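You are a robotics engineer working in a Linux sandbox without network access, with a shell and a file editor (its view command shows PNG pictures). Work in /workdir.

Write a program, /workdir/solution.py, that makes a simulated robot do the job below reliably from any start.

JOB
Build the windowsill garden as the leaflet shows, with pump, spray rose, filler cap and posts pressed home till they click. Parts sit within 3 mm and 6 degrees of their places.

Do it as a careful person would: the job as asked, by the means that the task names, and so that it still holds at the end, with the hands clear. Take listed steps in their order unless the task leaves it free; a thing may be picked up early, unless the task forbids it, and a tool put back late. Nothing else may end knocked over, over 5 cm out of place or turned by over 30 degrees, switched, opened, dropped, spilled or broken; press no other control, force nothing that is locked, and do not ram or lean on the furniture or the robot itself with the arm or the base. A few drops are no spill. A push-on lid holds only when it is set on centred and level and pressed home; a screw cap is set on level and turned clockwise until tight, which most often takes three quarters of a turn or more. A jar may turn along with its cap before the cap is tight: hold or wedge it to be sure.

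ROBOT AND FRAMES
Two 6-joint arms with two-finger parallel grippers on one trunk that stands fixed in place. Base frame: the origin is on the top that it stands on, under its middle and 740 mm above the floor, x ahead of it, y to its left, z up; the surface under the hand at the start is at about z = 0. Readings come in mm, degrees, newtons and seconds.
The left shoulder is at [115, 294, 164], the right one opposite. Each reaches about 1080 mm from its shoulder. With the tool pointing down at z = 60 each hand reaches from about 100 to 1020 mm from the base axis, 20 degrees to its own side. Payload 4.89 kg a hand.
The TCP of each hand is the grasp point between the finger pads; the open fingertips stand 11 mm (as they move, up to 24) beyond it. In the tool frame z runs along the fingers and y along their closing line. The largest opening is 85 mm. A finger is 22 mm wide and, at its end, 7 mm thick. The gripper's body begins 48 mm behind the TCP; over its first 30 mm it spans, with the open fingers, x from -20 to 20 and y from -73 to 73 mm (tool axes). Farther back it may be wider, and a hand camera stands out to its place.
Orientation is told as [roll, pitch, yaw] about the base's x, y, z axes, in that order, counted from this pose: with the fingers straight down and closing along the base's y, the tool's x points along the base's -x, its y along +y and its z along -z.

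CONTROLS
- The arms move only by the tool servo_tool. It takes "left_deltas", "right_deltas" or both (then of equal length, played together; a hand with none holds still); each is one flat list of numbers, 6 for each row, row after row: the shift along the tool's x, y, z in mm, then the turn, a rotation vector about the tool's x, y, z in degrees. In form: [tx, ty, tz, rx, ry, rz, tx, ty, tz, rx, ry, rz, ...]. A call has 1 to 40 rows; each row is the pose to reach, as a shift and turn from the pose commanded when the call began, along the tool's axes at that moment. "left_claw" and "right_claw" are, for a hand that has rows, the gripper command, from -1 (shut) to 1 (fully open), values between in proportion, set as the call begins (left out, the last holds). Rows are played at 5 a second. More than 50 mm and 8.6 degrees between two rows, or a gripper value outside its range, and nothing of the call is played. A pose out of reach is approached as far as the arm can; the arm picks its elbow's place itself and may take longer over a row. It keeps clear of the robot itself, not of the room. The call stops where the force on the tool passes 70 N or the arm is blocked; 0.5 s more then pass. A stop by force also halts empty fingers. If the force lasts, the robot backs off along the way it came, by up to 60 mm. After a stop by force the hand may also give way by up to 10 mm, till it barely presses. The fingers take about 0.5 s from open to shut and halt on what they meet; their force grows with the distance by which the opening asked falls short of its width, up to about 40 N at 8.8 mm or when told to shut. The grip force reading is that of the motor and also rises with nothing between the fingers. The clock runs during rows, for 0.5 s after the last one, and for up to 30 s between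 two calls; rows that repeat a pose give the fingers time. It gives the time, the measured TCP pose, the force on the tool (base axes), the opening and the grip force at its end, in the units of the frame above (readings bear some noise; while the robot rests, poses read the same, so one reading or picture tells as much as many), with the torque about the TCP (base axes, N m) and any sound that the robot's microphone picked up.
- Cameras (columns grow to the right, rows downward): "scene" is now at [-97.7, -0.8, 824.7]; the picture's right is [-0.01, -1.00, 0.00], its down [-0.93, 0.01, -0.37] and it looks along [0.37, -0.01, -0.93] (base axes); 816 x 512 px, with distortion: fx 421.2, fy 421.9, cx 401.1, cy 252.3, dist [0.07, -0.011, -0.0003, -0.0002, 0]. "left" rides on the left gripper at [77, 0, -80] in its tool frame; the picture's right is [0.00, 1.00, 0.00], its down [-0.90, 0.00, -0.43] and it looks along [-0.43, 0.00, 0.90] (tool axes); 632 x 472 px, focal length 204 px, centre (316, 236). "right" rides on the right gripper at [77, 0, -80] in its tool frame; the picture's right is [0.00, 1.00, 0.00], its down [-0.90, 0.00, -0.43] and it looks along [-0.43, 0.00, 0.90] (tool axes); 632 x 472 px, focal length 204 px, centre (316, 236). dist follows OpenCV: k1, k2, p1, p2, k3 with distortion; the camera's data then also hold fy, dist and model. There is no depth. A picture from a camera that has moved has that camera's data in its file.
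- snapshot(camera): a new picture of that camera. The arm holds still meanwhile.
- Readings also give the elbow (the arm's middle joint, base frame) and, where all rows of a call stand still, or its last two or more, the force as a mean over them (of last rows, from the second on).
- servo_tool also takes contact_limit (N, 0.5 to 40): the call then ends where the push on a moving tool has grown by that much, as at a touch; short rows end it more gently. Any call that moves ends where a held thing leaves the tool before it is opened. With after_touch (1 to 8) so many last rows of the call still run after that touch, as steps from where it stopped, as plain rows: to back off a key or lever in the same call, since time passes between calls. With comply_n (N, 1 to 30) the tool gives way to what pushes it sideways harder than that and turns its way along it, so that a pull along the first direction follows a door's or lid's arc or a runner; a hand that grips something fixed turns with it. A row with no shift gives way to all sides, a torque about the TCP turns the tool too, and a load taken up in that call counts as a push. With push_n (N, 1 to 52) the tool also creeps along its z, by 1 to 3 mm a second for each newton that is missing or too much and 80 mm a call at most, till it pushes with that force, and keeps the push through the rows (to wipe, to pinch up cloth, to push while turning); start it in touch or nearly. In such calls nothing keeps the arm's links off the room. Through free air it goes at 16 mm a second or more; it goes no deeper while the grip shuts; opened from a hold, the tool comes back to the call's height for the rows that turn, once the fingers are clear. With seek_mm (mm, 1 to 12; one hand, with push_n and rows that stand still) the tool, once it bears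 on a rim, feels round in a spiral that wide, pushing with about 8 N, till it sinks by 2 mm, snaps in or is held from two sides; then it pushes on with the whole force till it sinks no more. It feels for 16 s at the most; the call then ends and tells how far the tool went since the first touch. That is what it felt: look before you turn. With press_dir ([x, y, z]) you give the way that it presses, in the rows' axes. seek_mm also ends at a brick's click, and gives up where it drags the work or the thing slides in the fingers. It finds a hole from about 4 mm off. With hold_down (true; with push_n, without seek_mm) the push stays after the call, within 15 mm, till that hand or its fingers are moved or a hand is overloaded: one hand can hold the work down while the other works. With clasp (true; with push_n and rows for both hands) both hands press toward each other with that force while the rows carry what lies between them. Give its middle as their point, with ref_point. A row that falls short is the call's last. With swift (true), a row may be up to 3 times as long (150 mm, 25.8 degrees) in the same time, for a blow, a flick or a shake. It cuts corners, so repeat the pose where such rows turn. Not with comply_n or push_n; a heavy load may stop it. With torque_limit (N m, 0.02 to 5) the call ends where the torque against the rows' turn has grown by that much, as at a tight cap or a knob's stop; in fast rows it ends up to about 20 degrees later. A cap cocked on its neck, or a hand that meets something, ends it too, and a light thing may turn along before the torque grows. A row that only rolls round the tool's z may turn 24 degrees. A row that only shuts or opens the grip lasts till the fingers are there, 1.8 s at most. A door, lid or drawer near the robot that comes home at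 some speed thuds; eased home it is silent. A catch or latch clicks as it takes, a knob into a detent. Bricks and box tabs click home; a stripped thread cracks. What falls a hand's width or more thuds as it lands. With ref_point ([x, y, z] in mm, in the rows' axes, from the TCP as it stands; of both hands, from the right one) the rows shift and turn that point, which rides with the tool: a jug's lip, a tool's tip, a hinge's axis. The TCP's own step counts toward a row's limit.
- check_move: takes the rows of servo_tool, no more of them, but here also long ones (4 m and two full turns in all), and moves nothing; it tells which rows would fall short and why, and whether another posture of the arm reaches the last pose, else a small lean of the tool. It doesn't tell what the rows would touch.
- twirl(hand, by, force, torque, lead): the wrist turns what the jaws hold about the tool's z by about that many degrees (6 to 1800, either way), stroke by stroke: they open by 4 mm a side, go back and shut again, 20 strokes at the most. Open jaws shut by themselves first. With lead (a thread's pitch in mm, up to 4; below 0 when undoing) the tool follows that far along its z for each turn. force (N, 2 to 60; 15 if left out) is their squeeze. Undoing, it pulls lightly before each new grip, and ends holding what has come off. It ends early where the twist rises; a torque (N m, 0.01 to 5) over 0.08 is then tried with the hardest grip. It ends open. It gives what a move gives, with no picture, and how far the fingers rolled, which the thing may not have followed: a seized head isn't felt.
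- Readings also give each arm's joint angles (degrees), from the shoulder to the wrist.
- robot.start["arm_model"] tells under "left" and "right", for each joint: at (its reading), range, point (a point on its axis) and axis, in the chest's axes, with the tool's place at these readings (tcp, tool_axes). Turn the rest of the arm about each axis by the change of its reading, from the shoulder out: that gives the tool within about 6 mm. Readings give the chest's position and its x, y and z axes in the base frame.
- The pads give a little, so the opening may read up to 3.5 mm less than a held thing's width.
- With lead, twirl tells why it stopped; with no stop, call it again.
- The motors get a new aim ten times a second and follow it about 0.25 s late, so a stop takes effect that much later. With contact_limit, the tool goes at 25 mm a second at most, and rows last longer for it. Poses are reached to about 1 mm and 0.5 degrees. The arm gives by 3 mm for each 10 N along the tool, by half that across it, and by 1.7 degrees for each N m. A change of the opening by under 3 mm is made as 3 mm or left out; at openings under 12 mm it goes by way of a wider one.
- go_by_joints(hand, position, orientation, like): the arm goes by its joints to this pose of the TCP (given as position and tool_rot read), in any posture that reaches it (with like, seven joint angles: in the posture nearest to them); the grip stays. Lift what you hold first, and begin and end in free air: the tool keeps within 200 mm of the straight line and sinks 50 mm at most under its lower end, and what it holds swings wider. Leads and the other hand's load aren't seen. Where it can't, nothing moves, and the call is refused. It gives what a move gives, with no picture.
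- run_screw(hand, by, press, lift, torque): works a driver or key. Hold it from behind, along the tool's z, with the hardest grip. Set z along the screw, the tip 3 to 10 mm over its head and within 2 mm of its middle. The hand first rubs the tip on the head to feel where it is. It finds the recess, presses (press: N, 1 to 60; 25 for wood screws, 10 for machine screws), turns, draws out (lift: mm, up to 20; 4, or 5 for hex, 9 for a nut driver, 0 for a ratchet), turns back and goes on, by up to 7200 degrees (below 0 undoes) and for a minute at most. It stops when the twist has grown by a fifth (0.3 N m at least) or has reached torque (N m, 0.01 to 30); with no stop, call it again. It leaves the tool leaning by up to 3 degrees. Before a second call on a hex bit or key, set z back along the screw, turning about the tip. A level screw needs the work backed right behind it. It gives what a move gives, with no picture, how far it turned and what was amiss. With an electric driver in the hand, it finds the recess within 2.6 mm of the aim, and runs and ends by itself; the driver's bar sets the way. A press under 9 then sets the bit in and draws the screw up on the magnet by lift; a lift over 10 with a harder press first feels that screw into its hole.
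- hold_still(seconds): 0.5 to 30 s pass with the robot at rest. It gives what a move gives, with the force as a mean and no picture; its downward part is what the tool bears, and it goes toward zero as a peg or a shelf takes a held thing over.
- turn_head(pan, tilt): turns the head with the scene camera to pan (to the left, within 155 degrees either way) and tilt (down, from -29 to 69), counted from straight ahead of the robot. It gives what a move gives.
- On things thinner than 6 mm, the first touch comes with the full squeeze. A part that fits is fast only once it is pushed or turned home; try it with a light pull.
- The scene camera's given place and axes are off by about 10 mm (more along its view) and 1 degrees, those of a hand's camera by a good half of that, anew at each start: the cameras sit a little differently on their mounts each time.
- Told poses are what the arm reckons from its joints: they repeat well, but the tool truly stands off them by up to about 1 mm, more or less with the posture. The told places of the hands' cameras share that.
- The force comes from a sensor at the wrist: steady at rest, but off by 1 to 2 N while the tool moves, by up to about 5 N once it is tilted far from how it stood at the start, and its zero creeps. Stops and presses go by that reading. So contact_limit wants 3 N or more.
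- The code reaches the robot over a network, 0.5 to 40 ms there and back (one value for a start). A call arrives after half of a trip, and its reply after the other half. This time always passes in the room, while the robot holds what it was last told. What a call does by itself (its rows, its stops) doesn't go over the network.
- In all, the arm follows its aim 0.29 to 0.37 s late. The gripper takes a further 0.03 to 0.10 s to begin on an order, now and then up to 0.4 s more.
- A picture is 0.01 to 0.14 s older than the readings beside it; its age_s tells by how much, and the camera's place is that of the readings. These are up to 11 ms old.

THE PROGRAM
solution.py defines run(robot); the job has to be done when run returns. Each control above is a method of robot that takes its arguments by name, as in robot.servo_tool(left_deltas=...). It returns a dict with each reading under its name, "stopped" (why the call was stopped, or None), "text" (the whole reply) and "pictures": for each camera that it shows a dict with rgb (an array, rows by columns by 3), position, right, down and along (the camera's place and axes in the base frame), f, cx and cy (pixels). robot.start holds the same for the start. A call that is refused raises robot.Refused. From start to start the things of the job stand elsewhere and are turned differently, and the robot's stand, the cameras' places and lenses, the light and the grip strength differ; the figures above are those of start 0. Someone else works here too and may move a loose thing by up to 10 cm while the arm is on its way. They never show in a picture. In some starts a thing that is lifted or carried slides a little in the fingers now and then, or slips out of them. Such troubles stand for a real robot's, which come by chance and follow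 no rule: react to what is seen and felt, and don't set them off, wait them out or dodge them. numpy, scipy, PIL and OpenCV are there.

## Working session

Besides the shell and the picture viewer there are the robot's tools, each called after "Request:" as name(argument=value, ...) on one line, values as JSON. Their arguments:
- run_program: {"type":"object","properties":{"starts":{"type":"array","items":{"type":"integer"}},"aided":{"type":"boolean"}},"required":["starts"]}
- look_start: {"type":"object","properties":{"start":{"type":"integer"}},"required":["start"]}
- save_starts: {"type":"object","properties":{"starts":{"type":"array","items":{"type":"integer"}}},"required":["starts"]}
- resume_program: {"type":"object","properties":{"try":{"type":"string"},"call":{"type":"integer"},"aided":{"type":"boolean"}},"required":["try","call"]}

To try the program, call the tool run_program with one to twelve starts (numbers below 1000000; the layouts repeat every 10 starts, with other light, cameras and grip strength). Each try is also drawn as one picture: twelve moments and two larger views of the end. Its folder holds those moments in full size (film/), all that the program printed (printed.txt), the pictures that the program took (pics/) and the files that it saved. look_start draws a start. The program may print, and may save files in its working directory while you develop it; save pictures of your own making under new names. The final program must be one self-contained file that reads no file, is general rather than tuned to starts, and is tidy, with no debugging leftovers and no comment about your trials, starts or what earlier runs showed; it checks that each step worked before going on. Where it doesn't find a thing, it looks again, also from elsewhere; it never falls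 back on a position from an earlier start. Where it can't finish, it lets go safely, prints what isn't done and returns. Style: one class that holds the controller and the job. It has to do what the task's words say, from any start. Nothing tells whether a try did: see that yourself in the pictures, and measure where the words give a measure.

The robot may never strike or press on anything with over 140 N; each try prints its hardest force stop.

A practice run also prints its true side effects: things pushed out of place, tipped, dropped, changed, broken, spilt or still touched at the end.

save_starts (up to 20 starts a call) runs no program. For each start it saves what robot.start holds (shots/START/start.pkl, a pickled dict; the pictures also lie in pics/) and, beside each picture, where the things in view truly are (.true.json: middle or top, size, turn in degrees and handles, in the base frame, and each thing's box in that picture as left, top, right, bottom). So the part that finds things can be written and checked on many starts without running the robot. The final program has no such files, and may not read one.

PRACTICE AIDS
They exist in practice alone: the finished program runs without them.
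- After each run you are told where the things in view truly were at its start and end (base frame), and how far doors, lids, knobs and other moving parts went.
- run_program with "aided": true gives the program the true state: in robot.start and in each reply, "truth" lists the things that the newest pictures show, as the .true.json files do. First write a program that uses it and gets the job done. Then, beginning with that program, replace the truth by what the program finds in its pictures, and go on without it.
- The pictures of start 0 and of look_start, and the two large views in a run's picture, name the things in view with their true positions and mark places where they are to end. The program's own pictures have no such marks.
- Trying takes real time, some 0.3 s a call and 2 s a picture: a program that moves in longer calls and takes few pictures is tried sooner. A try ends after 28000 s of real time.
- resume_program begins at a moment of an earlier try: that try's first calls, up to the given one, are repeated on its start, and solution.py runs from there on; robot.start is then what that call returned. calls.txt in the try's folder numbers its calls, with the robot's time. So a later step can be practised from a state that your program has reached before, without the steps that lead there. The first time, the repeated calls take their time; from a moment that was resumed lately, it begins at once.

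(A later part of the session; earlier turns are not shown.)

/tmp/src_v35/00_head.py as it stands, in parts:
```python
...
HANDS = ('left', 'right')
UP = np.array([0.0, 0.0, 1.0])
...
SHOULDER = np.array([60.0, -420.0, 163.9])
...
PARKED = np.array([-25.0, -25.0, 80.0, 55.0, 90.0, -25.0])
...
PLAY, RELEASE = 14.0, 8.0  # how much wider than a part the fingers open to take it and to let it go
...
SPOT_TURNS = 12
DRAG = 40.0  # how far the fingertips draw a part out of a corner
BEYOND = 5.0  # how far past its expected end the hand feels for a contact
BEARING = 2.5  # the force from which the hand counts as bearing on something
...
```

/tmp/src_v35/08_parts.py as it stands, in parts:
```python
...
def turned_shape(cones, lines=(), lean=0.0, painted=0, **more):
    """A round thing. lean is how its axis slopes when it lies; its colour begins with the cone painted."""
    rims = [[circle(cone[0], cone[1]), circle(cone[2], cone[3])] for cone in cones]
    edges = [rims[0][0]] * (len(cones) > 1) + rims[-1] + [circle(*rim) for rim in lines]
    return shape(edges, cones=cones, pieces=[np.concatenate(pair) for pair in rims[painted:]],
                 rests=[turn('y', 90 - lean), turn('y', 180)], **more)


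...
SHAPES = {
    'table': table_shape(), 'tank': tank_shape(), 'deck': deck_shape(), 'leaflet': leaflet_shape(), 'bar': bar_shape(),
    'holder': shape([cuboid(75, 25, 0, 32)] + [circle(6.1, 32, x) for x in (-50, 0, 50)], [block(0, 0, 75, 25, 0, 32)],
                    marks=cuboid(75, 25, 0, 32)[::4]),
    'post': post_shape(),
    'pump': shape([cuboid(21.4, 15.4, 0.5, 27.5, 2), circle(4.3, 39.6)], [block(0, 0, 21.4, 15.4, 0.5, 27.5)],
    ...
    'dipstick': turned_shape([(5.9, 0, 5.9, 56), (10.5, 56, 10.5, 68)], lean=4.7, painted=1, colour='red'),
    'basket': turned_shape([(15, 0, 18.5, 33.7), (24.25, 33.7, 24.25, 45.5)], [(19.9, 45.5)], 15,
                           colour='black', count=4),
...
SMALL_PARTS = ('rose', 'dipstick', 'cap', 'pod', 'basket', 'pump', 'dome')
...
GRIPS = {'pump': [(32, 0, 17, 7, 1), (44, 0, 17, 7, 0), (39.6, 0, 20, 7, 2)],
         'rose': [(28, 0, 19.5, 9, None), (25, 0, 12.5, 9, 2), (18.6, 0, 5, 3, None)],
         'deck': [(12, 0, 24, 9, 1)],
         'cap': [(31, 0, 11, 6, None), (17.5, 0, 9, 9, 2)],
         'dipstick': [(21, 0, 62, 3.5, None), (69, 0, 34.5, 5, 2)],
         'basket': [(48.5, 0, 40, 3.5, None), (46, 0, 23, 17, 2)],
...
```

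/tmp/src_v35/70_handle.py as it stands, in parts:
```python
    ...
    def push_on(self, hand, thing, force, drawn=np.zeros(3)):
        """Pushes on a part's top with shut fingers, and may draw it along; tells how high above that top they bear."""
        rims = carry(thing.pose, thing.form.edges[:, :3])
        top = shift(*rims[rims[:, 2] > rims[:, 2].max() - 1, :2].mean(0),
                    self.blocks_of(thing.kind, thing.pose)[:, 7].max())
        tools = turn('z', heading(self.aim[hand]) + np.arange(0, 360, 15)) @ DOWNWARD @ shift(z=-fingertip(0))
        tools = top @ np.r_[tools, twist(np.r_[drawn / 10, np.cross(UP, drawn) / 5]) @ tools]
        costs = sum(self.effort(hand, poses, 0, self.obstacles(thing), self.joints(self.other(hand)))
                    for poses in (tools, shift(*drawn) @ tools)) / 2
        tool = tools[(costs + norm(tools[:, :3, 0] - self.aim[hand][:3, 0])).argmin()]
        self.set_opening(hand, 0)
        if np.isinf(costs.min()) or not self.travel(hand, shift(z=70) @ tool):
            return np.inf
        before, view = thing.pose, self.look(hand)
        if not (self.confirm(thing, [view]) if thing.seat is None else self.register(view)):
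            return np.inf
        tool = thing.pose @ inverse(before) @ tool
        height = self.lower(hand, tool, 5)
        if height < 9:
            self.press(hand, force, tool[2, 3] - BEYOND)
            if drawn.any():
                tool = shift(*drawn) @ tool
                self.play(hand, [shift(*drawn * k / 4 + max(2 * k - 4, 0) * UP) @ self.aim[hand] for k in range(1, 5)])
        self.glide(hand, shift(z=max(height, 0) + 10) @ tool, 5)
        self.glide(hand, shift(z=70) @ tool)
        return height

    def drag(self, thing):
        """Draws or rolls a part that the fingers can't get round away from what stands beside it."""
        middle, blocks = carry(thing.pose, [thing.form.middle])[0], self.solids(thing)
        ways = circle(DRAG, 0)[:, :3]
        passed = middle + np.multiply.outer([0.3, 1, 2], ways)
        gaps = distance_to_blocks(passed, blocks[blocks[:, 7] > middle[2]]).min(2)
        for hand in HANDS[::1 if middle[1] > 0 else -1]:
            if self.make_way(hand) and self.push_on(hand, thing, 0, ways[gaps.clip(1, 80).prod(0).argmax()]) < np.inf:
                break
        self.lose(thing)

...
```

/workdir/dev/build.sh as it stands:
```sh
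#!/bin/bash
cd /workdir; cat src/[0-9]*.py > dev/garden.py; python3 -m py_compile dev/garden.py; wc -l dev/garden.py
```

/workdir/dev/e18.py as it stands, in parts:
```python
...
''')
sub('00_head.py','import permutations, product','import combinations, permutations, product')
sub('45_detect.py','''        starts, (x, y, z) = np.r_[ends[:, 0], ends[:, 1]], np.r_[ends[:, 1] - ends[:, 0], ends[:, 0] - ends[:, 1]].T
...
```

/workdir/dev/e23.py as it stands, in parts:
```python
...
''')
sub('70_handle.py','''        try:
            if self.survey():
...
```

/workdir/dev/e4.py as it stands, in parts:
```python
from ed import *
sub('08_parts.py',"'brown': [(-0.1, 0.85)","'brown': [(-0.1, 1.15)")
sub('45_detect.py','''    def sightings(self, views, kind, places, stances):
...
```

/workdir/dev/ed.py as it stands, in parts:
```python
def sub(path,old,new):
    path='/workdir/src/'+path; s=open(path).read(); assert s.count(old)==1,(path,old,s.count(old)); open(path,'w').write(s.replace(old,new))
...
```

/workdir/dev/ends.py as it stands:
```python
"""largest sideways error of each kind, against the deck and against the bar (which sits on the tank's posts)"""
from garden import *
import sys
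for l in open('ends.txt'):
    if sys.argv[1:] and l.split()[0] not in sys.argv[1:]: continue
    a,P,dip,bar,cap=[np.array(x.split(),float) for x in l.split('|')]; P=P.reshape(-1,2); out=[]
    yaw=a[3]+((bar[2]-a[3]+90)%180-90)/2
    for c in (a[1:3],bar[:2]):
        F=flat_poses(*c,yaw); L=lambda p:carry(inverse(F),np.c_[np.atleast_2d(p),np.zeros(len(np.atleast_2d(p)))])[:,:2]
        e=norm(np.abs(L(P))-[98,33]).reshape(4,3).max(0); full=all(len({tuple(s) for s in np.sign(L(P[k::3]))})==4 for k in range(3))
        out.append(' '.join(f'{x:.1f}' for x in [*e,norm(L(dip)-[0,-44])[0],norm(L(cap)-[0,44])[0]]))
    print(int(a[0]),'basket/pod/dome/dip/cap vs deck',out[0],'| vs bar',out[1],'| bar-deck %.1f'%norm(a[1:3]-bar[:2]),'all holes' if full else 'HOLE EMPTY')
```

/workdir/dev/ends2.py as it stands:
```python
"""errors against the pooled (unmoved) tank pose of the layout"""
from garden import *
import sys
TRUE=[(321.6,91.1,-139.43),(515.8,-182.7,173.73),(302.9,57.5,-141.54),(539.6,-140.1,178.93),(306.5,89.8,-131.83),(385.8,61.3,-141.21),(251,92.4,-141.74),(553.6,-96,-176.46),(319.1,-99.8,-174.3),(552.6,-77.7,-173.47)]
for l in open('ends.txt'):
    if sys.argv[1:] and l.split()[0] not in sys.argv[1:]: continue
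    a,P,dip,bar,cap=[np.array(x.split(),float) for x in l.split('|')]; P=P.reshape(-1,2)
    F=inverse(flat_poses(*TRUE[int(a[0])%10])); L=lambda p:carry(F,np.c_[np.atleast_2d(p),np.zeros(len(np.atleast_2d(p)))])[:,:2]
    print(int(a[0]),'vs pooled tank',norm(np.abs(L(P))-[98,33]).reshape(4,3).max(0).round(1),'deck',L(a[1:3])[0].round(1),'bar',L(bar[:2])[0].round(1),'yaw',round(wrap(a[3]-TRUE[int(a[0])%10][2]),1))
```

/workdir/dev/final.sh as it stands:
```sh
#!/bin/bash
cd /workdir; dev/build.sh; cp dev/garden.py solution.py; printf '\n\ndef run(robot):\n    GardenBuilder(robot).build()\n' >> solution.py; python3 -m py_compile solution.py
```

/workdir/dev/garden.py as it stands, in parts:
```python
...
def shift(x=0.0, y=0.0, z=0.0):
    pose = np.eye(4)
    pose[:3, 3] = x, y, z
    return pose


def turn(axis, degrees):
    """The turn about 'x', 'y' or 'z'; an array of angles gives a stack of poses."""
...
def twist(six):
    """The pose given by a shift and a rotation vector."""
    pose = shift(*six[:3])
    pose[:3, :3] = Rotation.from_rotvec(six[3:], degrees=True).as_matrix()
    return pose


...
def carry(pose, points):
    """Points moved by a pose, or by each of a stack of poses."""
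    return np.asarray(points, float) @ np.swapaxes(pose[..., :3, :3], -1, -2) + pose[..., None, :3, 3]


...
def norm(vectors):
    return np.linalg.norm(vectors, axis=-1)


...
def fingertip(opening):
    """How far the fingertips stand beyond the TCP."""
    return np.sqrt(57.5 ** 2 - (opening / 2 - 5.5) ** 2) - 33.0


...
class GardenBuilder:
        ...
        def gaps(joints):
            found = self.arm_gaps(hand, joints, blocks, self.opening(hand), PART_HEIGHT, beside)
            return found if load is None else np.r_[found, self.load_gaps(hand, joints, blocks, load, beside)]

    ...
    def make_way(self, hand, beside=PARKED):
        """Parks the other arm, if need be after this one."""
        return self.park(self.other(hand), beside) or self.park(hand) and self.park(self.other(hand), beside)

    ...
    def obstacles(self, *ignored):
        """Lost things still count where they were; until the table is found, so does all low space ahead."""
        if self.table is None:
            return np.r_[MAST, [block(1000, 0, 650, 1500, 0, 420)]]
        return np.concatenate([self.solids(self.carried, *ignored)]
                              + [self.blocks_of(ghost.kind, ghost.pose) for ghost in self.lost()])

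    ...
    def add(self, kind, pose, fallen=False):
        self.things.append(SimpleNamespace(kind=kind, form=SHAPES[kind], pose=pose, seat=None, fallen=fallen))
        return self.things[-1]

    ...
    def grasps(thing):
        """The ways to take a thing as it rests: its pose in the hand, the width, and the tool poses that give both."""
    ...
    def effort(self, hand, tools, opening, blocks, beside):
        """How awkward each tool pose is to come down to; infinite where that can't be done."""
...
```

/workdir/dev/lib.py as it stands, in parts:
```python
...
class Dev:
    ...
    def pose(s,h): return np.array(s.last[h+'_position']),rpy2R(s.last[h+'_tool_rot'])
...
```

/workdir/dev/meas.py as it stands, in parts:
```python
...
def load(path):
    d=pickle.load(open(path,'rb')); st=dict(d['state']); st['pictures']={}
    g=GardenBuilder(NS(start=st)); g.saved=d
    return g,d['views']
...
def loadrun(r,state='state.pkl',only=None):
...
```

```bash
cd /workdir/dev; export OMP_NUM_THREADS=1; grep -n "^SHOULDER" ../src/*.py; cat > e36.py <<'E'
from ed import sub
sub('08_parts.py',"turned_shape([(15, 0, 18.5, 33.7), (24.25, 33.7, 24.25, 45.5)], [(19.9, 45.5)], 15,","turned_shape([(16.4, 0, 19.6, 33.7), (24.25, 33.7, 24.25, 45.5)], [(19.9, 45.5)], 13,")
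sub('00_head.py',"DRAG = 40.0  # how far the fingertips draw a part out of a corner\n",
"""DRAG = 40.0  # how far the fingertips draw a part out of a corner, or toward the robot
# How far ahead of its top they may bear for that and how far the hand may lean the same way, the best way first.
DRAG_LEANS = [(0, 0), (0, 8), (4, 8), (-12, 35), (-12, 50), (-12, 60)]
""")
sub('70_handle.py',"""        tools = top @ np.r_[tools, twist(np.r_[drawn / 10, np.cross(UP, drawn) / 5]) @ tools]
""","""        tools = np.concatenate([top @ twist(np.r_[ahead * drawn, lean * np.cross(UP, drawn)] / DRAG) @ tools
                                for ahead, lean in DRAG_LEANS[:None if drawn.any() else 1]])
""")
sub('70_handle.py',"""                    for poses in (tools, shift(*drawn) @ tools)) / 2
""","""                    for poses in (tools, shift(*drawn) @ tools)) / 2 + np.arange(len(tools)) // 24
""")
sub('70_handle.py',"""        \"\"\"Draws or rolls a part that the fingers can't get round away from what stands beside it.\"\"\"""",
"""        \"\"\"Draws or rolls a part that the fingers can't get round away from what stands beside it, or into reach.\"\"\"""")
sub('70_handle.py',"""        for hand in HANDS[::1 if middle[1] > 0 else -1]:
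            if self.make_way(hand) and self.push_on(hand, thing, 0, ways[gaps.clip(1, 80).prod(0).argmax()]) < np.inf:
""","""        stretch = norm(np.abs(passed[1]) - np.abs(SHOULDER)).clip(950)
        way = ways[(np.log(gaps.clip(1, 80)).sum(0) - stretch / 20).argmax()]
        for hand in HANDS[::1 if middle[1] > 0 else -1]:
            if self.make_way(hand) and self.push_on(hand, thing, 0, way) < np.inf:
""")
E
PYTHONPATH=. python3 e36.py; ./build.sh; cat > t113.py <<'E'
from meas import *
for run,st,kind in (('038_start171','state.pkl','pod'),('038_start173','state9.pkl','basket'),('038_start173','state5.pkl','cap')):
    g,V=loadrun(run,st,only=lambda v:False); p=pickle.load(open(f'/tmp/p_{kind}.pkl','rb')); g.add(kind,p,True); thing=g.things[-1]; thing.pose=p
    g.make_way=lambda *a:True; g.set_opening=lambda *a:None; g.look=lambda h:None; g.confirm=lambda *a:True; g.press=lambda *a:None; g.glide=lambda *a:None
    def travel(h,t): g.aim[h]=t; return True
    def lower(h,t,r): g.aim[h]=t; print(kind,h,'tip',carry(t,[[0,0,fingertip(0)]])[0].round(),'z',t[:3,2].round(2)); return 0
    g.travel=travel; g.lower=lower; g.play=lambda h,P:print('   to',(P[-1]-g.aim[h])[:3,3].round())
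    g.push_on('right',thing,5)
    g.drag(thing)
E
python3 t113.py; grep -n "basket" ../src/*.py | grep -v 08_parts
```

```text
../src/00_head.py:17:SHOULDER = np.array([60.0, -420.0, 163.9])
2142 dev/garden.py
pod right tip [1080.  -67.   32.] z [ 0.73  0.25 -0.64]
   to [-38. -13.   4.]
basket right tip [1071.  -73.   50.] z [ 0.76 -0.05 -0.64]
   to [-40.   3.   4.]
cap right tip [ 704. -116.   18.] z [ 0.  0. -1.]
cap right tip [ 704. -116.   18.] z [ 0.  0. -1.]
   to [30. 26.  4.]
```

```bash
cd /workdir/dev; export OMP_NUM_THREADS=1; (timeout 280 python3 replay.py 037_start165 > /tmp/r1.txt 2>&1 &  timeout 280 python3 replay.py 037_start167 > /tmp/r2.txt 2>&1; wait); tail -n 6 /tmp/r1.txt /tmp/r2.txt | cut -c1-400; ./final.sh; cd ..; awk 'length>120' solution.py; python3 -c "import ast;ast.parse(open('solution.py').read())"; rm -rf /tmp/src_v36; cp -r src /tmp/src_v36; cp solution.py /tmp/solution_v36.py
```

```text
==> /tmp/r1.txt <==
pod [399. 519.  30.] 0
basket [499. 430.  30.] 0
dome [150.  28.  22.] 0
dipstick [ 196. -198.   62.] 0
pod [631. 165.  30.] 0
basket [449. 274.  30.] 0

==> /tmp/r2.txt <==
dome [495. 192.  22.] 0
basket [992. -79.  30.] 0
basket [602. 156.  30.] 0
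pod [842. -39.  30.] 0
cap [819.  70.   9.] 0
pod [939.  56.  30.] 0
2142 dev/garden.py
```

```bash
for f in /tmp/r1.txt /tmp/r2.txt; do cut -d' ' -f1 $f | sort | uniq -c | tr '\n' ' ' | sed 's/  */ /g'; echo; done; head -5 /tmp/r1.txt | cut -c1-200
```

```text
 20 1 28 1 True 1 bar 4 basket 1 cap 1 deck 1 dipstick 4 dome 1 holder 1 leaflet 4 pod 2 post 1 pump 1 rose 1 table 1 tank 
 17 1 25 1 True 1 bar 4 basket 1 cap 1 deck 1 dipstick 4 dome 1 holder 1 leaflet 4 pod 2 post 1 pump 1 rose 1 table 1 tank 
  look 8 right [386.  60.  50.] miss 2
  look 9 right [386.  60.  50.] miss 1
  look 10 right [386.  60.  50.] miss 2
  look 11 right [386.  60.  50.] miss 1
  look 12 right [ 487. -120.   15.] miss 3
```

Request:
run_program(starts=[181,183,185,187,189], aided=false)

```text
start 181: the program ran to its end; ended at 1874 s after 998 calls; force stops 0; side effects: none; picture: runs/039_start181/film.png
truly, at the start (base frame, mm): planting deck middle [471.0, -465.0, 16.0], turned 96.0 degrees; slotted basket middle [772.0, 80.0, 23.0], turned -33.0 degrees; cress pod middle [1015.0, 18.0, 32.0], turned -66.0 degrees; growing dome middle [405.0, 54.0, 22.0], turned 66.0 degrees; slotted basket middle [851.0, -140.0, 23.0], turned 179.0 degrees; cress pod middle [1082.0, -122.0, 32.0], turned 118.0 degrees; growing dome middle [550.0, -2.0, 22.0], turned -162.0 degrees; slotted basket middle [754.0, -69.0, 23.0], turned -52.0 degrees; cress pod middle [866.0, -223.0, 32.0], turned -68.0 degrees; growing dome middle [290.0, -388.0, 22.0], turned -118.0 degrees; slotted basket middle [928.0, -64.0, 23.0], turned 126.0 degrees; cress pod middle [1010.0, -111.0, 32.0], turned 18.0 degrees; growing dome middle [263.0, -72.0, 22.0], turned -9.0 degrees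; dipstick middle [154.0, -44.0, 35.0], turned -80.0 degrees; lamp bar middle [133.0, -241.0, 8.0], turned -5.0 degrees; small pump middle [787.0, -225.0, 16.0], turned -38.0 degrees
truly, at the end (base frame, mm): planting deck middle [516.0, -183.0, 77.0], turned 174.0 degrees; slotted basket middle [610.0, -226.0, 62.0], turned -39.0 degrees; cress pod middle [421.0, -139.0, 74.0], turned -88.0 degrees; growing dome middle [611.0, -227.0, 95.0], turned 75.0 degrees; slotted basket middle [422.0, -139.0, 62.0], turned 127.0 degrees; cress pod middle [415.0, -205.0, 74.0], turned 67.0 degrees; growing dome middle [618.0, -161.0, 95.0], turned -153.0 degrees; slotted basket middle [617.0, -161.0, 62.0], turned -58.0 degrees; cress pod middle [618.0, -162.0, 74.0], turned -59.0 degrees; growing dome middle [414.0, -204.0, 95.0], turned -110.0 degrees; slotted basket middle [415.0, -204.0, 62.0], turned 135.0 degrees; cress pod middle [610.0, -225.0, 74.0], turned 12.0 degrees; growing dome middle [421.0, -139.0, 95.0], turned -15.0 degrees; dipstick middle [521.0, -139.0, 53.0], turned -86.0 degrees; lamp bar middle [516.0, -182.0, 180.0], turned 174.0 degrees; filler cap middle [511.0, -227.0, 83.0], turned -180.0 degrees
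The garden is built.

start 183: the program ran to its end; ended at 1602 s after 977 calls; force stops 0; side effects: none; picture: runs/039_start183/film.png
truly, at the start (base frame, mm): planting deck middle [540.0, -395.0, 16.0], turned 87.0 degrees; slotted basket middle [774.0, 102.0, 23.0], turned 49.0 degrees; cress pod middle [842.0, -139.0, 32.0], turned -28.0 degrees; growing dome middle [341.0, 90.0, 22.0], turned -111.0 degrees; slotted basket middle [1011.0, -18.0, 23.0], turned 178.0 degrees; cress pod middle [911.0, -131.0, 32.0], turned 60.0 degrees; growing dome middle [416.0, 6.0, 22.0], turned -100.0 degrees; slotted basket middle [756.0, -182.0, 23.0], turned -164.0 degrees; cress pod middle [1002.0, -132.0, 32.0], turned 124.0 degrees; growing dome middle [348.0, -333.0, 22.0], turned -149.0 degrees; slotted basket middle [903.0, 162.0, 23.0], turned 108.0 degrees; cress pod middle [760.0, -28.0, 32.0], turned -153.0 degrees; growing dome middle [7.0, -117.0, 22.0], turned 18.0 degrees; dipstick middle [403.0, -254.0, 35.0], turned 91.0 degrees; lamp bar middle [119.0, -171.0, 8.0], turned -96.0 degrees; small pump middle [524.0, 79.0, 16.0], turned 45.0 degrees
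truly, at the end (base frame, mm): planting deck middle [539.0, -139.0, 77.0], turned 179.0 degrees; slotted basket middle [638.0, -108.0, 62.0], turned 32.0 degrees; cress pod middle [635.0, -174.0, 74.0], turned -28.0 degrees; growing dome middle [638.0, -107.0, 95.0], turned -126.0 degrees; slotted basket middle [440.0, -170.0, 62.0], turned 162.0 degrees; cress pod middle [441.0, -104.0, 74.0], turned 130.0 degrees; growing dome middle [636.0, -174.0, 95.0], turned -109.0 degrees; slotted basket middle [636.0, -174.0, 62.0], turned -150.0 degrees; cress pod middle [441.0, -171.0, 74.0], turned 153.0 degrees; growing dome middle [441.0, -104.0, 95.0], turned -135.0 degrees; slotted basket middle [441.0, -104.0, 62.0], turned 77.0 degrees; cress pod middle [637.0, -107.0, 74.0], turned -169.0 degrees; growing dome middle [441.0, -170.0, 95.0], turned 2.0 degrees; dipstick middle [539.0, -95.0, 53.0], turned 30.0 degrees; lamp bar middle [540.0, -139.0, 180.0], turned -1.0 degrees; filler cap middle [538.0, -183.0, 83.0], turned 8.0 degrees
The pump has slipped out of the fingers.
The garden is built.

start 185: the program ran to its end; ended at 1521 s after 899 calls; force stops 0; side effects: none; picture: runs/039_start185/film.png
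truly, at the start (base frame, mm): planting deck middle [487.0, -120.0, 16.0], turned -145.0 degrees; slotted basket middle [656.0, 327.0, 23.0], turned -109.0 degrees; cress pod middle [517.0, 240.0, 32.0], turned -3.0 degrees; growing dome middle [99.0, 121.0, 22.0], turned -7.0 degrees; slotted basket middle [499.0, 430.0, 23.0], turned -98.0 degrees; cress pod middle [749.0, 537.0, 32.0], turned 64.0 degrees; growing dome middle [255.0, 153.0, 22.0], turned -22.0 degrees; slotted basket middle [275.0, 345.0, 23.0], turned 65.0 degrees; cress pod middle [399.0, 520.0, 32.0], turned 144.0 degrees; growing dome middle [151.0, 28.0, 22.0], turned -72.0 degrees; slotted basket middle [450.0, 274.0, 23.0], turned 32.0 degrees; cress pod middle [631.0, 165.0, 32.0], turned 0.0 degrees; growing dome middle [328.0, -239.0, 22.0], turned -70.0 degrees; dipstick middle [196.0, -199.0, 35.0], turned -177.0 degrees; lamp bar middle [-55.0, -133.0, 8.0], turned -59.0 degrees; small pump middle [786.0, 340.0, 16.0], turned 71.0 degrees
truly, at the end (base frame, mm): planting deck middle [386.0, 62.0, 77.0], turned -141.0 degrees; slotted basket middle [483.0, 98.0, 62.0], turned -131.0 degrees; cress pod middle [442.0, 149.0, 74.0], turned -40.0 degrees; growing dome middle [331.0, -25.0, 95.0], turned 2.0 degrees; slotted basket middle [288.0, 27.0, 62.0], turned -149.0 degrees; cress pod middle [330.0, -25.0, 74.0], turned -2.0 degrees; growing dome middle [483.0, 99.0, 95.0], turned -13.0 degrees; slotted basket middle [330.0, -25.0, 62.0], turned 58.0 degrees; cress pod middle [288.0, 27.0, 74.0], turned 63.0 degrees; growing dome middle [288.0, 27.0, 95.0], turned -78.0 degrees; slotted basket middle [442.0, 150.0, 62.0], turned -51.0 degrees; cress pod middle [483.0,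 99.0, 74.0], turned 9.0 degrees; growing dome middle [443.0, 150.0, 95.0], turned -46.0 degrees; dipstick middle [358.0, 96.0, 53.0], turned 132.0 degrees; lamp bar middle [385.0, 62.0, 180.0], turned -141.0 degrees; filler cap middle [413.0, 28.0, 83.0], turned -88.0 degrees
The garden is built.

start 187: the program ran to its end; ended at 1610 s after 775 calls; force stops 0; side effects: none; picture: runs/039_start187/film.png
truly, at the start (base frame, mm): planting deck middle [539.0, -365.0, 16.0], turned -63.0 degrees; slotted basket middle [602.0, 155.0, 23.0], turned 82.0 degrees; cress pod middle [903.0, -119.0, 32.0], turned 120.0 degrees; growing dome middle [495.0, 191.0, 22.0], turned 164.0 degrees; slotted basket middle [485.0, 82.0, 23.0], turned 148.0 degrees; cress pod middle [939.0, 56.0, 32.0], turned -76.0 degrees; growing dome middle [356.0, -255.0, 22.0], turned -153.0 degrees; slotted basket middle [992.0, -80.0, 23.0], turned 64.0 degrees; cress pod middle [1005.0, 7.0, 32.0], turned -106.0 degrees; growing dome middle [373.0, 108.0, 22.0], turned -35.0 degrees; slotted basket middle [594.0, 48.0, 23.0], turned -130.0 degrees; cress pod middle [842.0, -40.0, 32.0], turned 30.0 degrees; lamp bar middle [122.0, 29.0, 8.0], turned -89.0 degrees; small pump middle [705.0, 115.0, 16.0], turned 68.0 degrees; spray rose middle [884.0, 279.0, 13.0], turned -148.0 degrees; filler cap middle [819.0, 71.0, 9.0], turned -142.0 degrees
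truly, at the end (base frame, mm): planting deck middle [554.0, -96.0, 77.0], turned -177.0 degrees; slotted basket middle [654.0, -124.0, 62.0], turned 86.0 degrees; cress pod middle [455.0, -70.0, 74.0], turned -178.0 degrees; growing dome middle [495.0, 191.0, 22.0], turned 164.0 degrees; slotted basket middle [650.0, -57.0, 62.0], turned 121.0 degrees; cress pod middle [655.0, -123.0, 74.0], turned -83.0 degrees; growing dome middle [356.0, -255.0, 22.0], turned -153.0 degrees; slotted basket middle [458.0, -135.0, 62.0], turned 67.0 degrees; cress pod middle [1091.0, 24.0, 15.0], turned 97.0 degrees; growing dome middle [373.0, 108.0, 22.0], turned -35.0 degrees; slotted basket middle [454.0, -70.0, 62.0], turned 173.0 degrees; cress pod middle [650.0, -57.0, 74.0], turned 3.0 degrees; growing dome middle [207.0, 26.0, 22.0], turned -2.0 degrees; dipstick middle [551.0, -52.0, 53.0], turned 50.0 degrees; lamp bar middle [122.0, 29.0, 8.0], turned -89.0 degrees; filler cap middle [557.0, -140.0, 83.0], turned -169.0 degrees
The pump has slipped out of the fingers.
The pod has slipped out of the fingers.
Not done: pod, dome, dome, dome, dome, post, post, bar

start 189: the program ran to its end; ended at 1557 s after 934 calls; force stops 0; side effects: none; picture: runs/039_start189/film.png
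truly, at the start (base frame, mm): planting deck middle [414.0, -327.0, 16.0], turned -139.0 degrees; slotted basket middle [1028.0, 185.0, 23.0], turned -52.0 degrees; cress pod middle [964.0, 120.0, 32.0], turned 14.0 degrees; slotted basket middle [812.0, 281.0, 23.0], turned -178.0 degrees; cress pod middle [1055.0, -2.0, 32.0], turned -90.0 degrees; growing dome middle [296.0, 3.0, 22.0], turned 169.0 degrees; slotted basket middle [661.0, 212.0, 23.0], turned 105.0 degrees; cress pod middle [963.0, -107.0, 32.0], turned 0.0 degrees; growing dome middle [55.0, -99.0, 22.0], turned 108.0 degrees; slotted basket middle [787.0, 106.0, 23.0], turned -19.0 degrees; cress pod middle [688.0, 113.0, 32.0], turned 174.0 degrees; growing dome middle [378.0, 101.0, 22.0], turned 119.0 degrees; dipstick middle [557.0, 63.0, 35.0], turned 61.0 degrees; lamp bar middle [156.0, -92.0, 8.0], turned -82.0 degrees; small pump middle [834.0, -109.0, 16.0], turned 24.0 degrees; spray rose middle [798.0, -11.0, 13.0], turned -21.0 degrees
truly, at the end (base frame, mm): planting deck middle [553.0, -77.0, 77.0], turned -173.0 degrees; slotted basket middle [459.0, -122.0, 62.0], turned -60.0 degrees; cress pod middle [654.0, -99.0, 74.0], turned 6.0 degrees; growing dome middle [460.0, -123.0, 95.0], turned -133.0 degrees; slotted basket middle [646.0, -33.0, 62.0], turned 159.0 degrees; cress pod middle [460.0, -121.0, 74.0], turned -98.0 degrees; growing dome middle [646.0, -33.0, 95.0], turned 176.0 degrees; slotted basket middle [452.0, -56.0, 62.0], turned 82.0 degrees; cress pod middle [453.0, -56.0, 74.0], turned 37.0 degrees; growing dome middle [452.0, -56.0, 95.0], turned 70.0 degrees; slotted basket middle [654.0, -99.0, 62.0], turned -43.0 degrees; cress pod middle [647.0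, -33.0, 74.0], turned 166.0 degrees; growing dome middle [655.0, -99.0, 95.0], turned 95.0 degrees; dipstick middle [547.0, -34.0, 53.0], turned 53.0 degrees; lamp bar middle [553.0, -78.0, 180.0], turned 6.0 degrees; filler cap middle [558.0, -121.0, 83.0], turned -176.0 degrees
The garden is built.
```

```bash
cd /workdir/runs/039_start187; ls; wc -l calls.txt; sed -n '700,706p' calls.txt | cut -c1-260; grep -n -i "left the tool\|thud" calls.txt | cut -c1-260; cat ../../dev/t103.py; cd ../../dev; OMP_NUM_THREADS=1 python3 t103.py 039_start187 -75 | cut -c1-120
```

```text
calls.txt
film
film.png
pics
printed.txt
solution.py
775 calls.txt
700 1373.2 s servo_tool
701 1374.2 s hold_still
702 1374.2 s snapshot
703 1375.3 s servo_tool
704 1376.9 s servo_tool
705 1377.9 s hold_still
706 1377.9 s snapshot
from replay import *
g=Replay(sys.argv[1]); C=[l.split() for l in open(run_dir(sys.argv[1])+'/calls.txt')]; S=[c for c in C if 'snapshot' in c]
print(len(S),len(g.files))
for k in range(int(sys.argv[2]),0):
    p=g.files[k]; j=json.load(open(p[:-4]+'.json')); j['rgb']=0; h=p.split('_')[-1][:-4]; v=g.make_view(h,j); T=v.told@inverse(CAM); d=T[:3,:3]@SIGHT; e=v.told[:3,3]
    print(len(S)+k,S[k][0],S[k][1],h[0],T[:3,3].round().astype(int),'sight',(e+d*(30-e[2])/d[2])[:2].round().astype(int),round((30-e[2])/d[2]))
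168 168
93 429 934.1 r [ 653 -123  139] sight [ 640 -132] 199
94 438 947.8 r [ 653 -123  178] sight [ 651 -124] 239
95 442 954.2 r [593  47 154] sight [594  36] 214
96 446 960.6 r [593  48  59] sight [593   7] 114
97 450 964.1 r [593  49  59] sight [593   7] 114
98 455 971.5 r [454 -68 163] sight [448 -73] 224
99 458 973.8 r [455 -68 157] sight [447 -74] 218
100 461 976.5 r [454 -67 139] sight [442 -76] 199
101 470 990.3 r [454 -69 177] sight [451 -72] 239
102 474 997.3 r [984 -78 153] sight [1048  -77] 230
103 478 1003.6 r [983 -79  56] sight [939 -80] 85
104 482 1007.0 r [984 -79  57] sight [941 -80] 86
105 487 1014.9 r [750 152 135] sight [790 174] 204
106 499 1041.4 l [761 157 154] sight [751 159] 215
107 503 1047.8 l [758 155  57] sight [718 166] 113
108 507 1051.2 l [759 155  59] sight [719 166] 115
109 512 1060.5 l [ 457 -134  162] sight [ 451 -129] 223
110 515 1062.8 l [ 459 -136  156] sight [ 452 -129] 216
111 518 1065.5 l [ 459 -136  139] sight [ 446 -126] 198
112 527 1079.2 l [ 458 -135  177] sight [ 456 -133] 238
113 530 1084.5 l [888 255 232] sight [937 339] 319
114 533 1091.8 l [406 272 230] sight [317 305] 316
115 536 1099.4 l [-116  330  127] sight [-105  339] 185
116 539 1110.3 l [ 459 -271  234] sight [ 550 -305] 320
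117 542 1117.5 l [872 -11 143] sight [894   6] 205
118 545 1124.3 l [826  32 119] sight [890   8] 201
119 548 1131.2 l [867  16 140] sight [890   7] 202
120 554 1153.6 r [840 -38 167] sight [837 -43] 228
121 558 1159.9 r [841 -39  70] sight [814 -66] 126
122 562 1163.5 r [841 -39  70] sight [814 -67] 126
123 567 1170.5 r [650 -58 186] sight [650 -58] 248
124 570 1172.8 r [650 -56 179] sight [648 -57] 241
125 573 1175.5 r [649 -57 161] sight [643 -60] 222
126 582 1189.8 r [650 -56 191] sight [651 -56] 253
127 586 1198.8 r [886   8 165] sight [916  15] 230
128 590 1205.3 r [885   8  70] sight [854  -1] 116
129 594 1208.9 r [885   7  69] sight [855  -2] 115
130 599 1216.3 r [674 149 155] sight [695 160] 217
131 610 1238.5 r [678 153 165] sight [672 149] 226
132 614 1244.8 r [678 152  71] sight [646 132] 127
133 618 1248.4 r [677 153  70] sight [645 133] 126
134 623 1256.8 r [ 654 -123  186] sight [ 654 -124] 248
135 626 1259.2 r [ 654 -122  179] sight [ 652 -123] 241
136 629 1261.9 r [ 654 -122  162] sight [ 646 -126] 222
137 638 1276.1 r [ 654 -122  192] sight [ 656 -122] 254
138 642 1284.5 r [ 899 -117  164] sight [ 924 -132] 228
139 646 1290.9 r [ 899 -115   70] sight [ 871 -100] 116
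140 650 1294.6 r [ 899 -116   70] sight [ 871 -101] 116
141 655 1302.6 r [674 150 149] sight [692 159] 210
142 666 1323.2 r [679 152 166] sight [673 149] 227
143 670 1329.4 r [679 152  70] sight [646 132] 126
144 674 1333.1 r [677 152  70] sight [645 133] 126
145 679 1340.7 r [454 -68 185] sight [453 -68] 247
146 682 1343.0 r [453 -68 179] sight [451 -69] 241
147 685 1345.7 r [454 -69 161] sight [447 -75] 222
148 694 1359.9 r [454 -69 191] sight [455 -68] 254
149 698 1367.8 r [993   3 160] sight [1118   35] 276
150 702 1374.2 r [992   4  65] sight [957  -6] 86
151 706 1377.9 r [992   5  65] sight [957  -5] 86
152 713 1386.7 r [923   4 120] sight [993   4] 203
153 717 1401.5 l [1029  128  133] sight [1076   45] 231
154 720 1408.7 l [1024   48  106] sight [1063   32] 172
155 723 1418.2 l [1037   68  105] sight [1068   42] 170
156 729 1446.6 r [1023    1  105] sight [1062   14] 170
157 733 1462.0 l [1037   69  105] sight [1068   42] 170
158 736 1470.0 l [1024   47  105] sight [1062   33] 170
159 742 1496.5 l [1037   69  105] sight [1068   42] 170
160 745 1503.0 l [1020   23  105] sight [1061   22] 170
161 748 1510.5 l [1024   48  105] sight [1062   33] 169
162 754 1536.8 l [1037   68  105] sight [1068   42] 171
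163 757 1543.2 l [1021   23  105] sight [1061   22] 169
164 760 1550.7 l [1024   48  105] sight [1062   33] 170
165 766 1576.4 l [1037   69  106] sight [1069   41] 172
166 769 1582.8 l [1021   22  105] sight [1061   22] 170
167 772 1589.6 l [1024   48  105] sight [1062   33] 170
```

```bash
cd /workdir/runs/039_start187; sed -n '706,731p' calls.txt | tr '\n' ';'; echo; cd ../../dev; python3 - <<'E'
import cv2,glob,numpy as np
F=sorted(glob.glob('../runs/039_start187/pics/*.png'),key=lambda p:int(p.split('/')[-1].split('_')[0]))
F=[f for f in F if not f.split('/')[-1].startswith('000')]
S=[F[k] for k in (-19,-17,-16,-14,-12,-1)]; print(S)
I=[cv2.resize(cv2.imread(f),(474,354)) for f in S]
cv2.imwrite('m1.png',np.vstack([np.hstack(I[:3]),np.hstack(I[3:])]))
E
cat >> ends.txt <<'E'
181 516 -183 174 | 610 -226 421 -139 611 -227 422 -139 415 -205 618 -161 617 -161 618 -162 414 -204 415 -204 610 -225 421 -139 | 521 -139 | 516 -182 174 | 511 -227
183 539 -139 179 | 638 -108 635 -174 638 -107 440 -170 441 -104 636 -174 636 -174 441 -171 441 -104 441 -104 637 -107 441 -170 | 539 -95 | 540 -139 -1 | 538 -183
185 386 62 -141 | 483 98 442 149 331 -25 288 27 330 -25 483 99 330 -25 288 27 288 27 442 150 483 99 443 150 | 358 96 | 385 62 -141 | 413 28
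189 553 -77 -173 | 459 -122 654 -99 460 -123 646 -33 460 -121 646 -33 452 -56 453 -56 452 -56 654 -99 647 -33 655 -99 | 547 -34 | 553 -78 6 | 558 -121
E
tail -5 ends.txt | head -1; python3 ends.py 181 183 185 189; python3 ends2.py 181 183 185 189
```

```text
706 1377.9 s snapshot;707 1379.5 s servo_tool;708 1381.1 s servo_tool;709 1382.3 s servo_tool;710 1383.9 s servo_tool;711 1385.7 s servo_tool;712 1386.7 s hold_still;713 1386.7 s snapshot;714 1394.9 s servo_tool;715 1400.5 s servo_tool;716 1401.5 s hold_still;717 1401.5 s snapshot;718 1407.7 s servo_tool;719 1408.7 s hold_still;720 1408.7 s snapshot;721 1417.2 s servo_tool;722 1418.2 s hold_still;723 1418.2 s snapshot;724 1431.9 s servo_tool;725 1437.7 s servo_tool;726 1439.5 s servo_tool;727 1445.6 s servo_tool;728 1446.6 s hold_still;729 1446.6 s snapshot;730 1455.1 s servo_tool;731 1461.0 s servo_tool;
['../runs/039_start187/pics/749_right.png', '../runs/039_start187/pics/757_right.png', '../runs/039_start187/pics/764_right.png', '../runs/039_start187/pics/771_left.png', '../runs/039_start187/pics/781_right.png', '../runs/039_start187/pics/825_left.png']
167 554 -95 -176 | 654 -122 654 -122 653 -122 650 -57 455 -69 650 -57 458 -135 459 -134 454 -69 454 -69 650 -56 458 -135 | 551 -51 | 554 -96 4 | 556 -139
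181 basket/pod/dome/dip/cap vs deck 1.6 1.9 1.9 0.5 0.5 | vs bar 1.6 2.8 2.2 0.9 1.3 | bar-deck 1.0 all holes
183 basket/pod/dome/dip/cap vs deck 0.7 1.4 0.8 0.8 0.2 | vs bar 1.6 2.4 1.6 1.8 1.2 | bar-deck 1.0 all holes
185 basket/pod/dome/dip/cap vs deck 1.5 1.5 1.7 0.4 0.7 | vs bar 1.7 1.6 2.7 0.7 0.4 | bar-deck 1.0 all holes
189 basket/pod/dome/dip/cap vs deck 1.2 1.3 2.2 1.2 0.3 | vs bar 1.3 1.2 1.3 1.1 0.7 | bar-deck 1.0 all holes
181 vs pooled tank [0.8 1.8 1.6] deck [-0.2  0.3] bar [-0.1 -0.7] yaw 0.3
183 vs pooled tank [1.8 2.3 1.9] deck [ 0.6 -1.1] bar [-0.4 -1.1] yaw 0.1
185 vs pooled tank [1.7 2.  2.2] deck [-0.6 -0.4] bar [ 0.2 -1. ] yaw 0.2
189 vs pooled tank [0.8 1.5 1.7] deck [-0.5 -0.6] bar [-0.4  0.3] yaw 0.5
```

View /workdir/dev/m1.png

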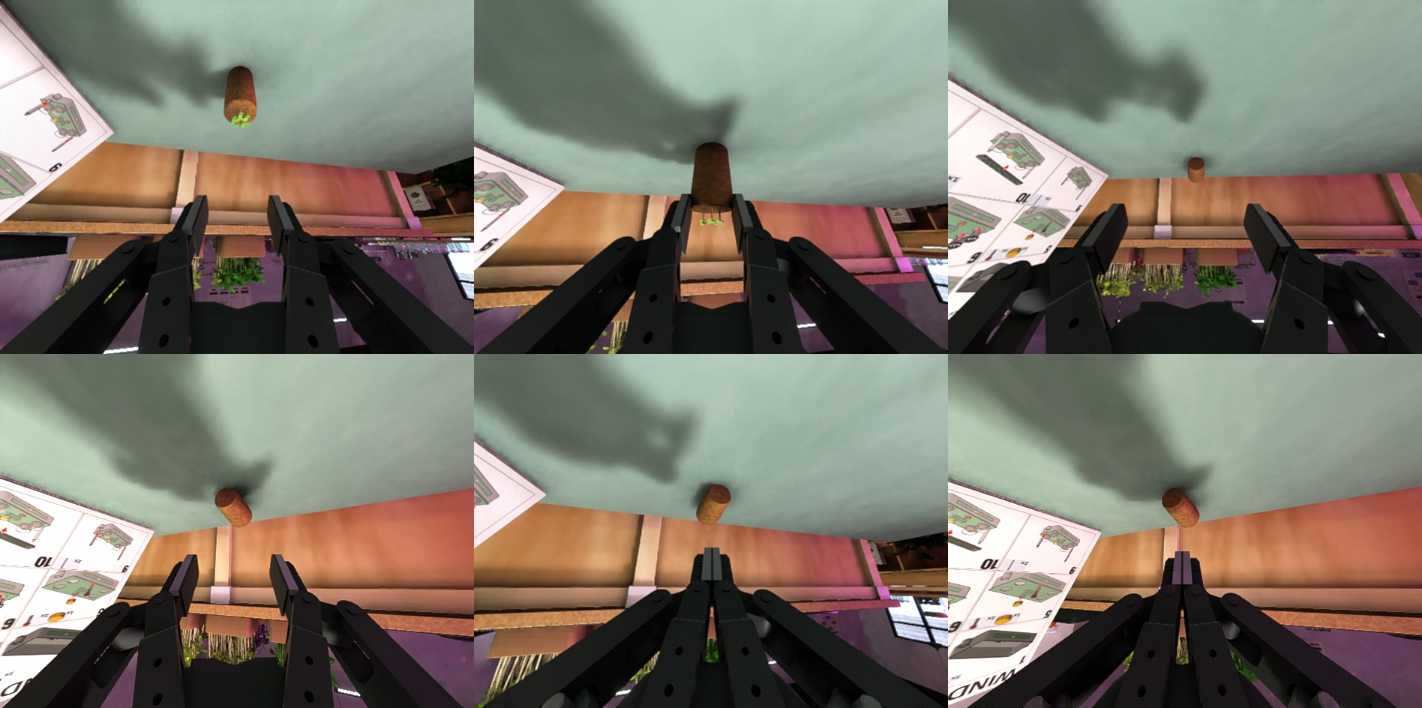

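```bash
cd /workdir/dev; export OMP_NUM_THREADS=1; sed -n 99,111p ../src/08_parts.py; grep -n "^JOINT_LOW\|^JOINT_HIGH\|^HOVER\|^PLAY" -A1 ../src/00_head.py; cat > t114.py <<'E'
from meas import *
import time
g,V=loadrun('038_start177','state12.pkl',only=lambda v:False)
g.things=[t for t in g.things if t.kind not in SMALL_PARTS or t.seat is not None or t.pose[0,3]<800]
kind=sys.argv[1]; f=SHAPES[kind]; base=list(GRIPS[kind]); extra={'pod':[(27.6,0,7,4,None)],'basket':[(34.5,0,8,4,None)]}[kind]
g.make_way=lambda *a:True; g.set_opening=lambda *a:None
hit=[]
g.travel=lambda h,t:hit.append(h) and False
g.lose=lambda t:None
def can(thing):
    return any(np.isfinite(g.effort(h,q.tools,q.width+PLAY,g.obstacles(thing),PARKED)).any() for q in g.grasps(thing) for h in HANDS)
half={'pod':32,'basket':23}[kind]
for x in (1030,1045,1060,1075,1091,1105):
    s=''
    for yaw in (7,)+tuple(range(30,360,30)):
        p=turn('z',yaw)@f.stances[1]; p=shift(*(np.array([x,24.])-carry(p,[[0,0,half]])[0,:2]))@p
        g.add(kind,p,True); thing=g.things[-1]; thing.pose=p
        GRIPS[kind]=base; a=can(thing); GRIPS[kind]=extra; b=can(thing); GRIPS[kind]=base
        hit.clear(); g.drag(thing); s+=f' {yaw}:'+('G' if a else '-')+('e' if b else '-')+('d' if hit else '-')
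        g.things=[t for t in g.things if t is not thing]
    print(kind,x,s,flush=True)
E
(timeout 250 python3 t114.py pod > /tmp/a.txt 2>&1 & timeout 250 python3 t114.py basket > /tmp/b.txt 2>&1; wait); cat /tmp/a.txt /tmp/b.txt
```

```text
# How each part is taken, the best way first: its width there, the middle of the grip (x, z), how far the fingertips
# reach past that, and the part's axis along which the fingers close (None for a round part).
GRIPS = {'pump': [(32, 0, 17, 7, 1), (44, 0, 17, 7, 0), (39.6, 0, 20, 7, 2)],
         'rose': [(28, 0, 19.5, 9, None), (25, 0, 12.5, 9, 2), (18.6, 0, 5, 3, None)],
         'deck': [(12, 0, 24, 9, 1)],
         'cap': [(31, 0, 11, 6, None), (17.5, 0, 9, 9, 2)],
         'dipstick': [(21, 0, 62, 3.5, None), (69, 0, 34.5, 5, 2)],
         'basket': [(48.5, 0, 40, 3.5, None), (46, 0, 23, 17, 2)],
         'pod': [(33, 0, 50, 4, None), (30, 0, 22, 4, None)],
         'dome': [(55, 0, 32, 10, None), (43, 0, 21.5, 0, 2)],
         'post': [(13.8, 0, 128, 14, None), (13.8, 0, 80, 4, None), (13.8, 0, 25, 4, None)],
         'bar': [(38, x, 9, 6, 1) for x in (0, -35, 35)]}
SEAT_TILT = {'dome': 16, 'post': 65, 'dipstick': 65, 'deck': 35}
19:JOINT_LOW = np.array([-166.0, -91.0, 9.0, -62.0, 14.0, -171.0])
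20:JOINT_HIGH = np.array([166.0, 108.0, 158.0, 269.0, 166.0, 171.0])
21-JOINT_WEIGHT = np.array([1.0, 1.0, 0.7, 0.4, 0.4, 0.25])
--
36:HOVER = 95.0  # how far above a grasp the hand comes to look
37:PLAY, RELEASE = 14.0, 8.0  # how much wider than a part the fingers open to take it and to let it go
38-RELAY = 5.0  # the cost of setting a part down for a new grip
pod 1030  7:Ged 30:--d 60:--d 90:--d 120:G-d 150:Ged 180:Ged 210:G-d 240:--d 270:--d 300:Ged 330:Ged
pod 1045  7:Ged 30:--d 60:--d 90:--d 120:G-d 150:Ged 180:G-d 210:G-d 240:--d 270:--d 300:Ged 330:Ge-
pod 1060  7:-e- 30:--d 60:--d 90:--d 120:G-d 150:G-d 180:G-d 210:--d 240:--d 270:--- 300:--- 330:Ge-
pod 1075  7:--- 30:--- 60:--- 90:--d 120:--d 150:G-d 180:G-d 210:--d 240:--- 270:--- 300:--- 330:Ge-
pod 1091  7:--- 30:--- 60:--- 90:--- 120:--- 150:G-d 180:--d 210:--- 240:--- 270:--- 300:--- 330:-e-
pod 1105  7:--- 30:--- 60:--- 90:--- 120:--- 150:--- 180:--- 210:--- 240:--- 270:--- 300:--- 330:---
basket 1030  7:Ged 30:Ged 60:--d 90:--d 120:G-d 150:G-d 180:G-d 210:G-d 240:G-d 270:G-d 300:Ged 330:Ged
basket 1045  7:Ged 30:Ged 60:--d 90:--d 120:G-d 150:G-d 180:G-d 210:G-d 240:--d 270:--d 300:Ged 330:Ged
basket 1060  7:-ed 30:--d 60:--d 90:--d 120:G-d 150:G-d 180:G-d 210:--d 240:--d 270:--d 300:-ed 330:-e-
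basket 1075  7:-e- 30:--- 60:--- 90:--d 120:G-d 150:G-d 180:G-d 210:--d 240:--d 270:--- 300:--- 330:-e-
basket 1091  7:--- 30:--- 60:--- 90:--- 120:--- 150:G-d 180:--d 210:--- 240:--- 270:--- 300:--- 330:-e-
basket 1105  7:--- 30:--- 60:--- 90:--- 120:--- 150:--- 180:--- 210:--- 240:--- 270:--- 300:--- 330:---
```

```bash
cd /workdir; cmp solution.py /tmp/solution_v36.py && echo same
```

```text
same
```

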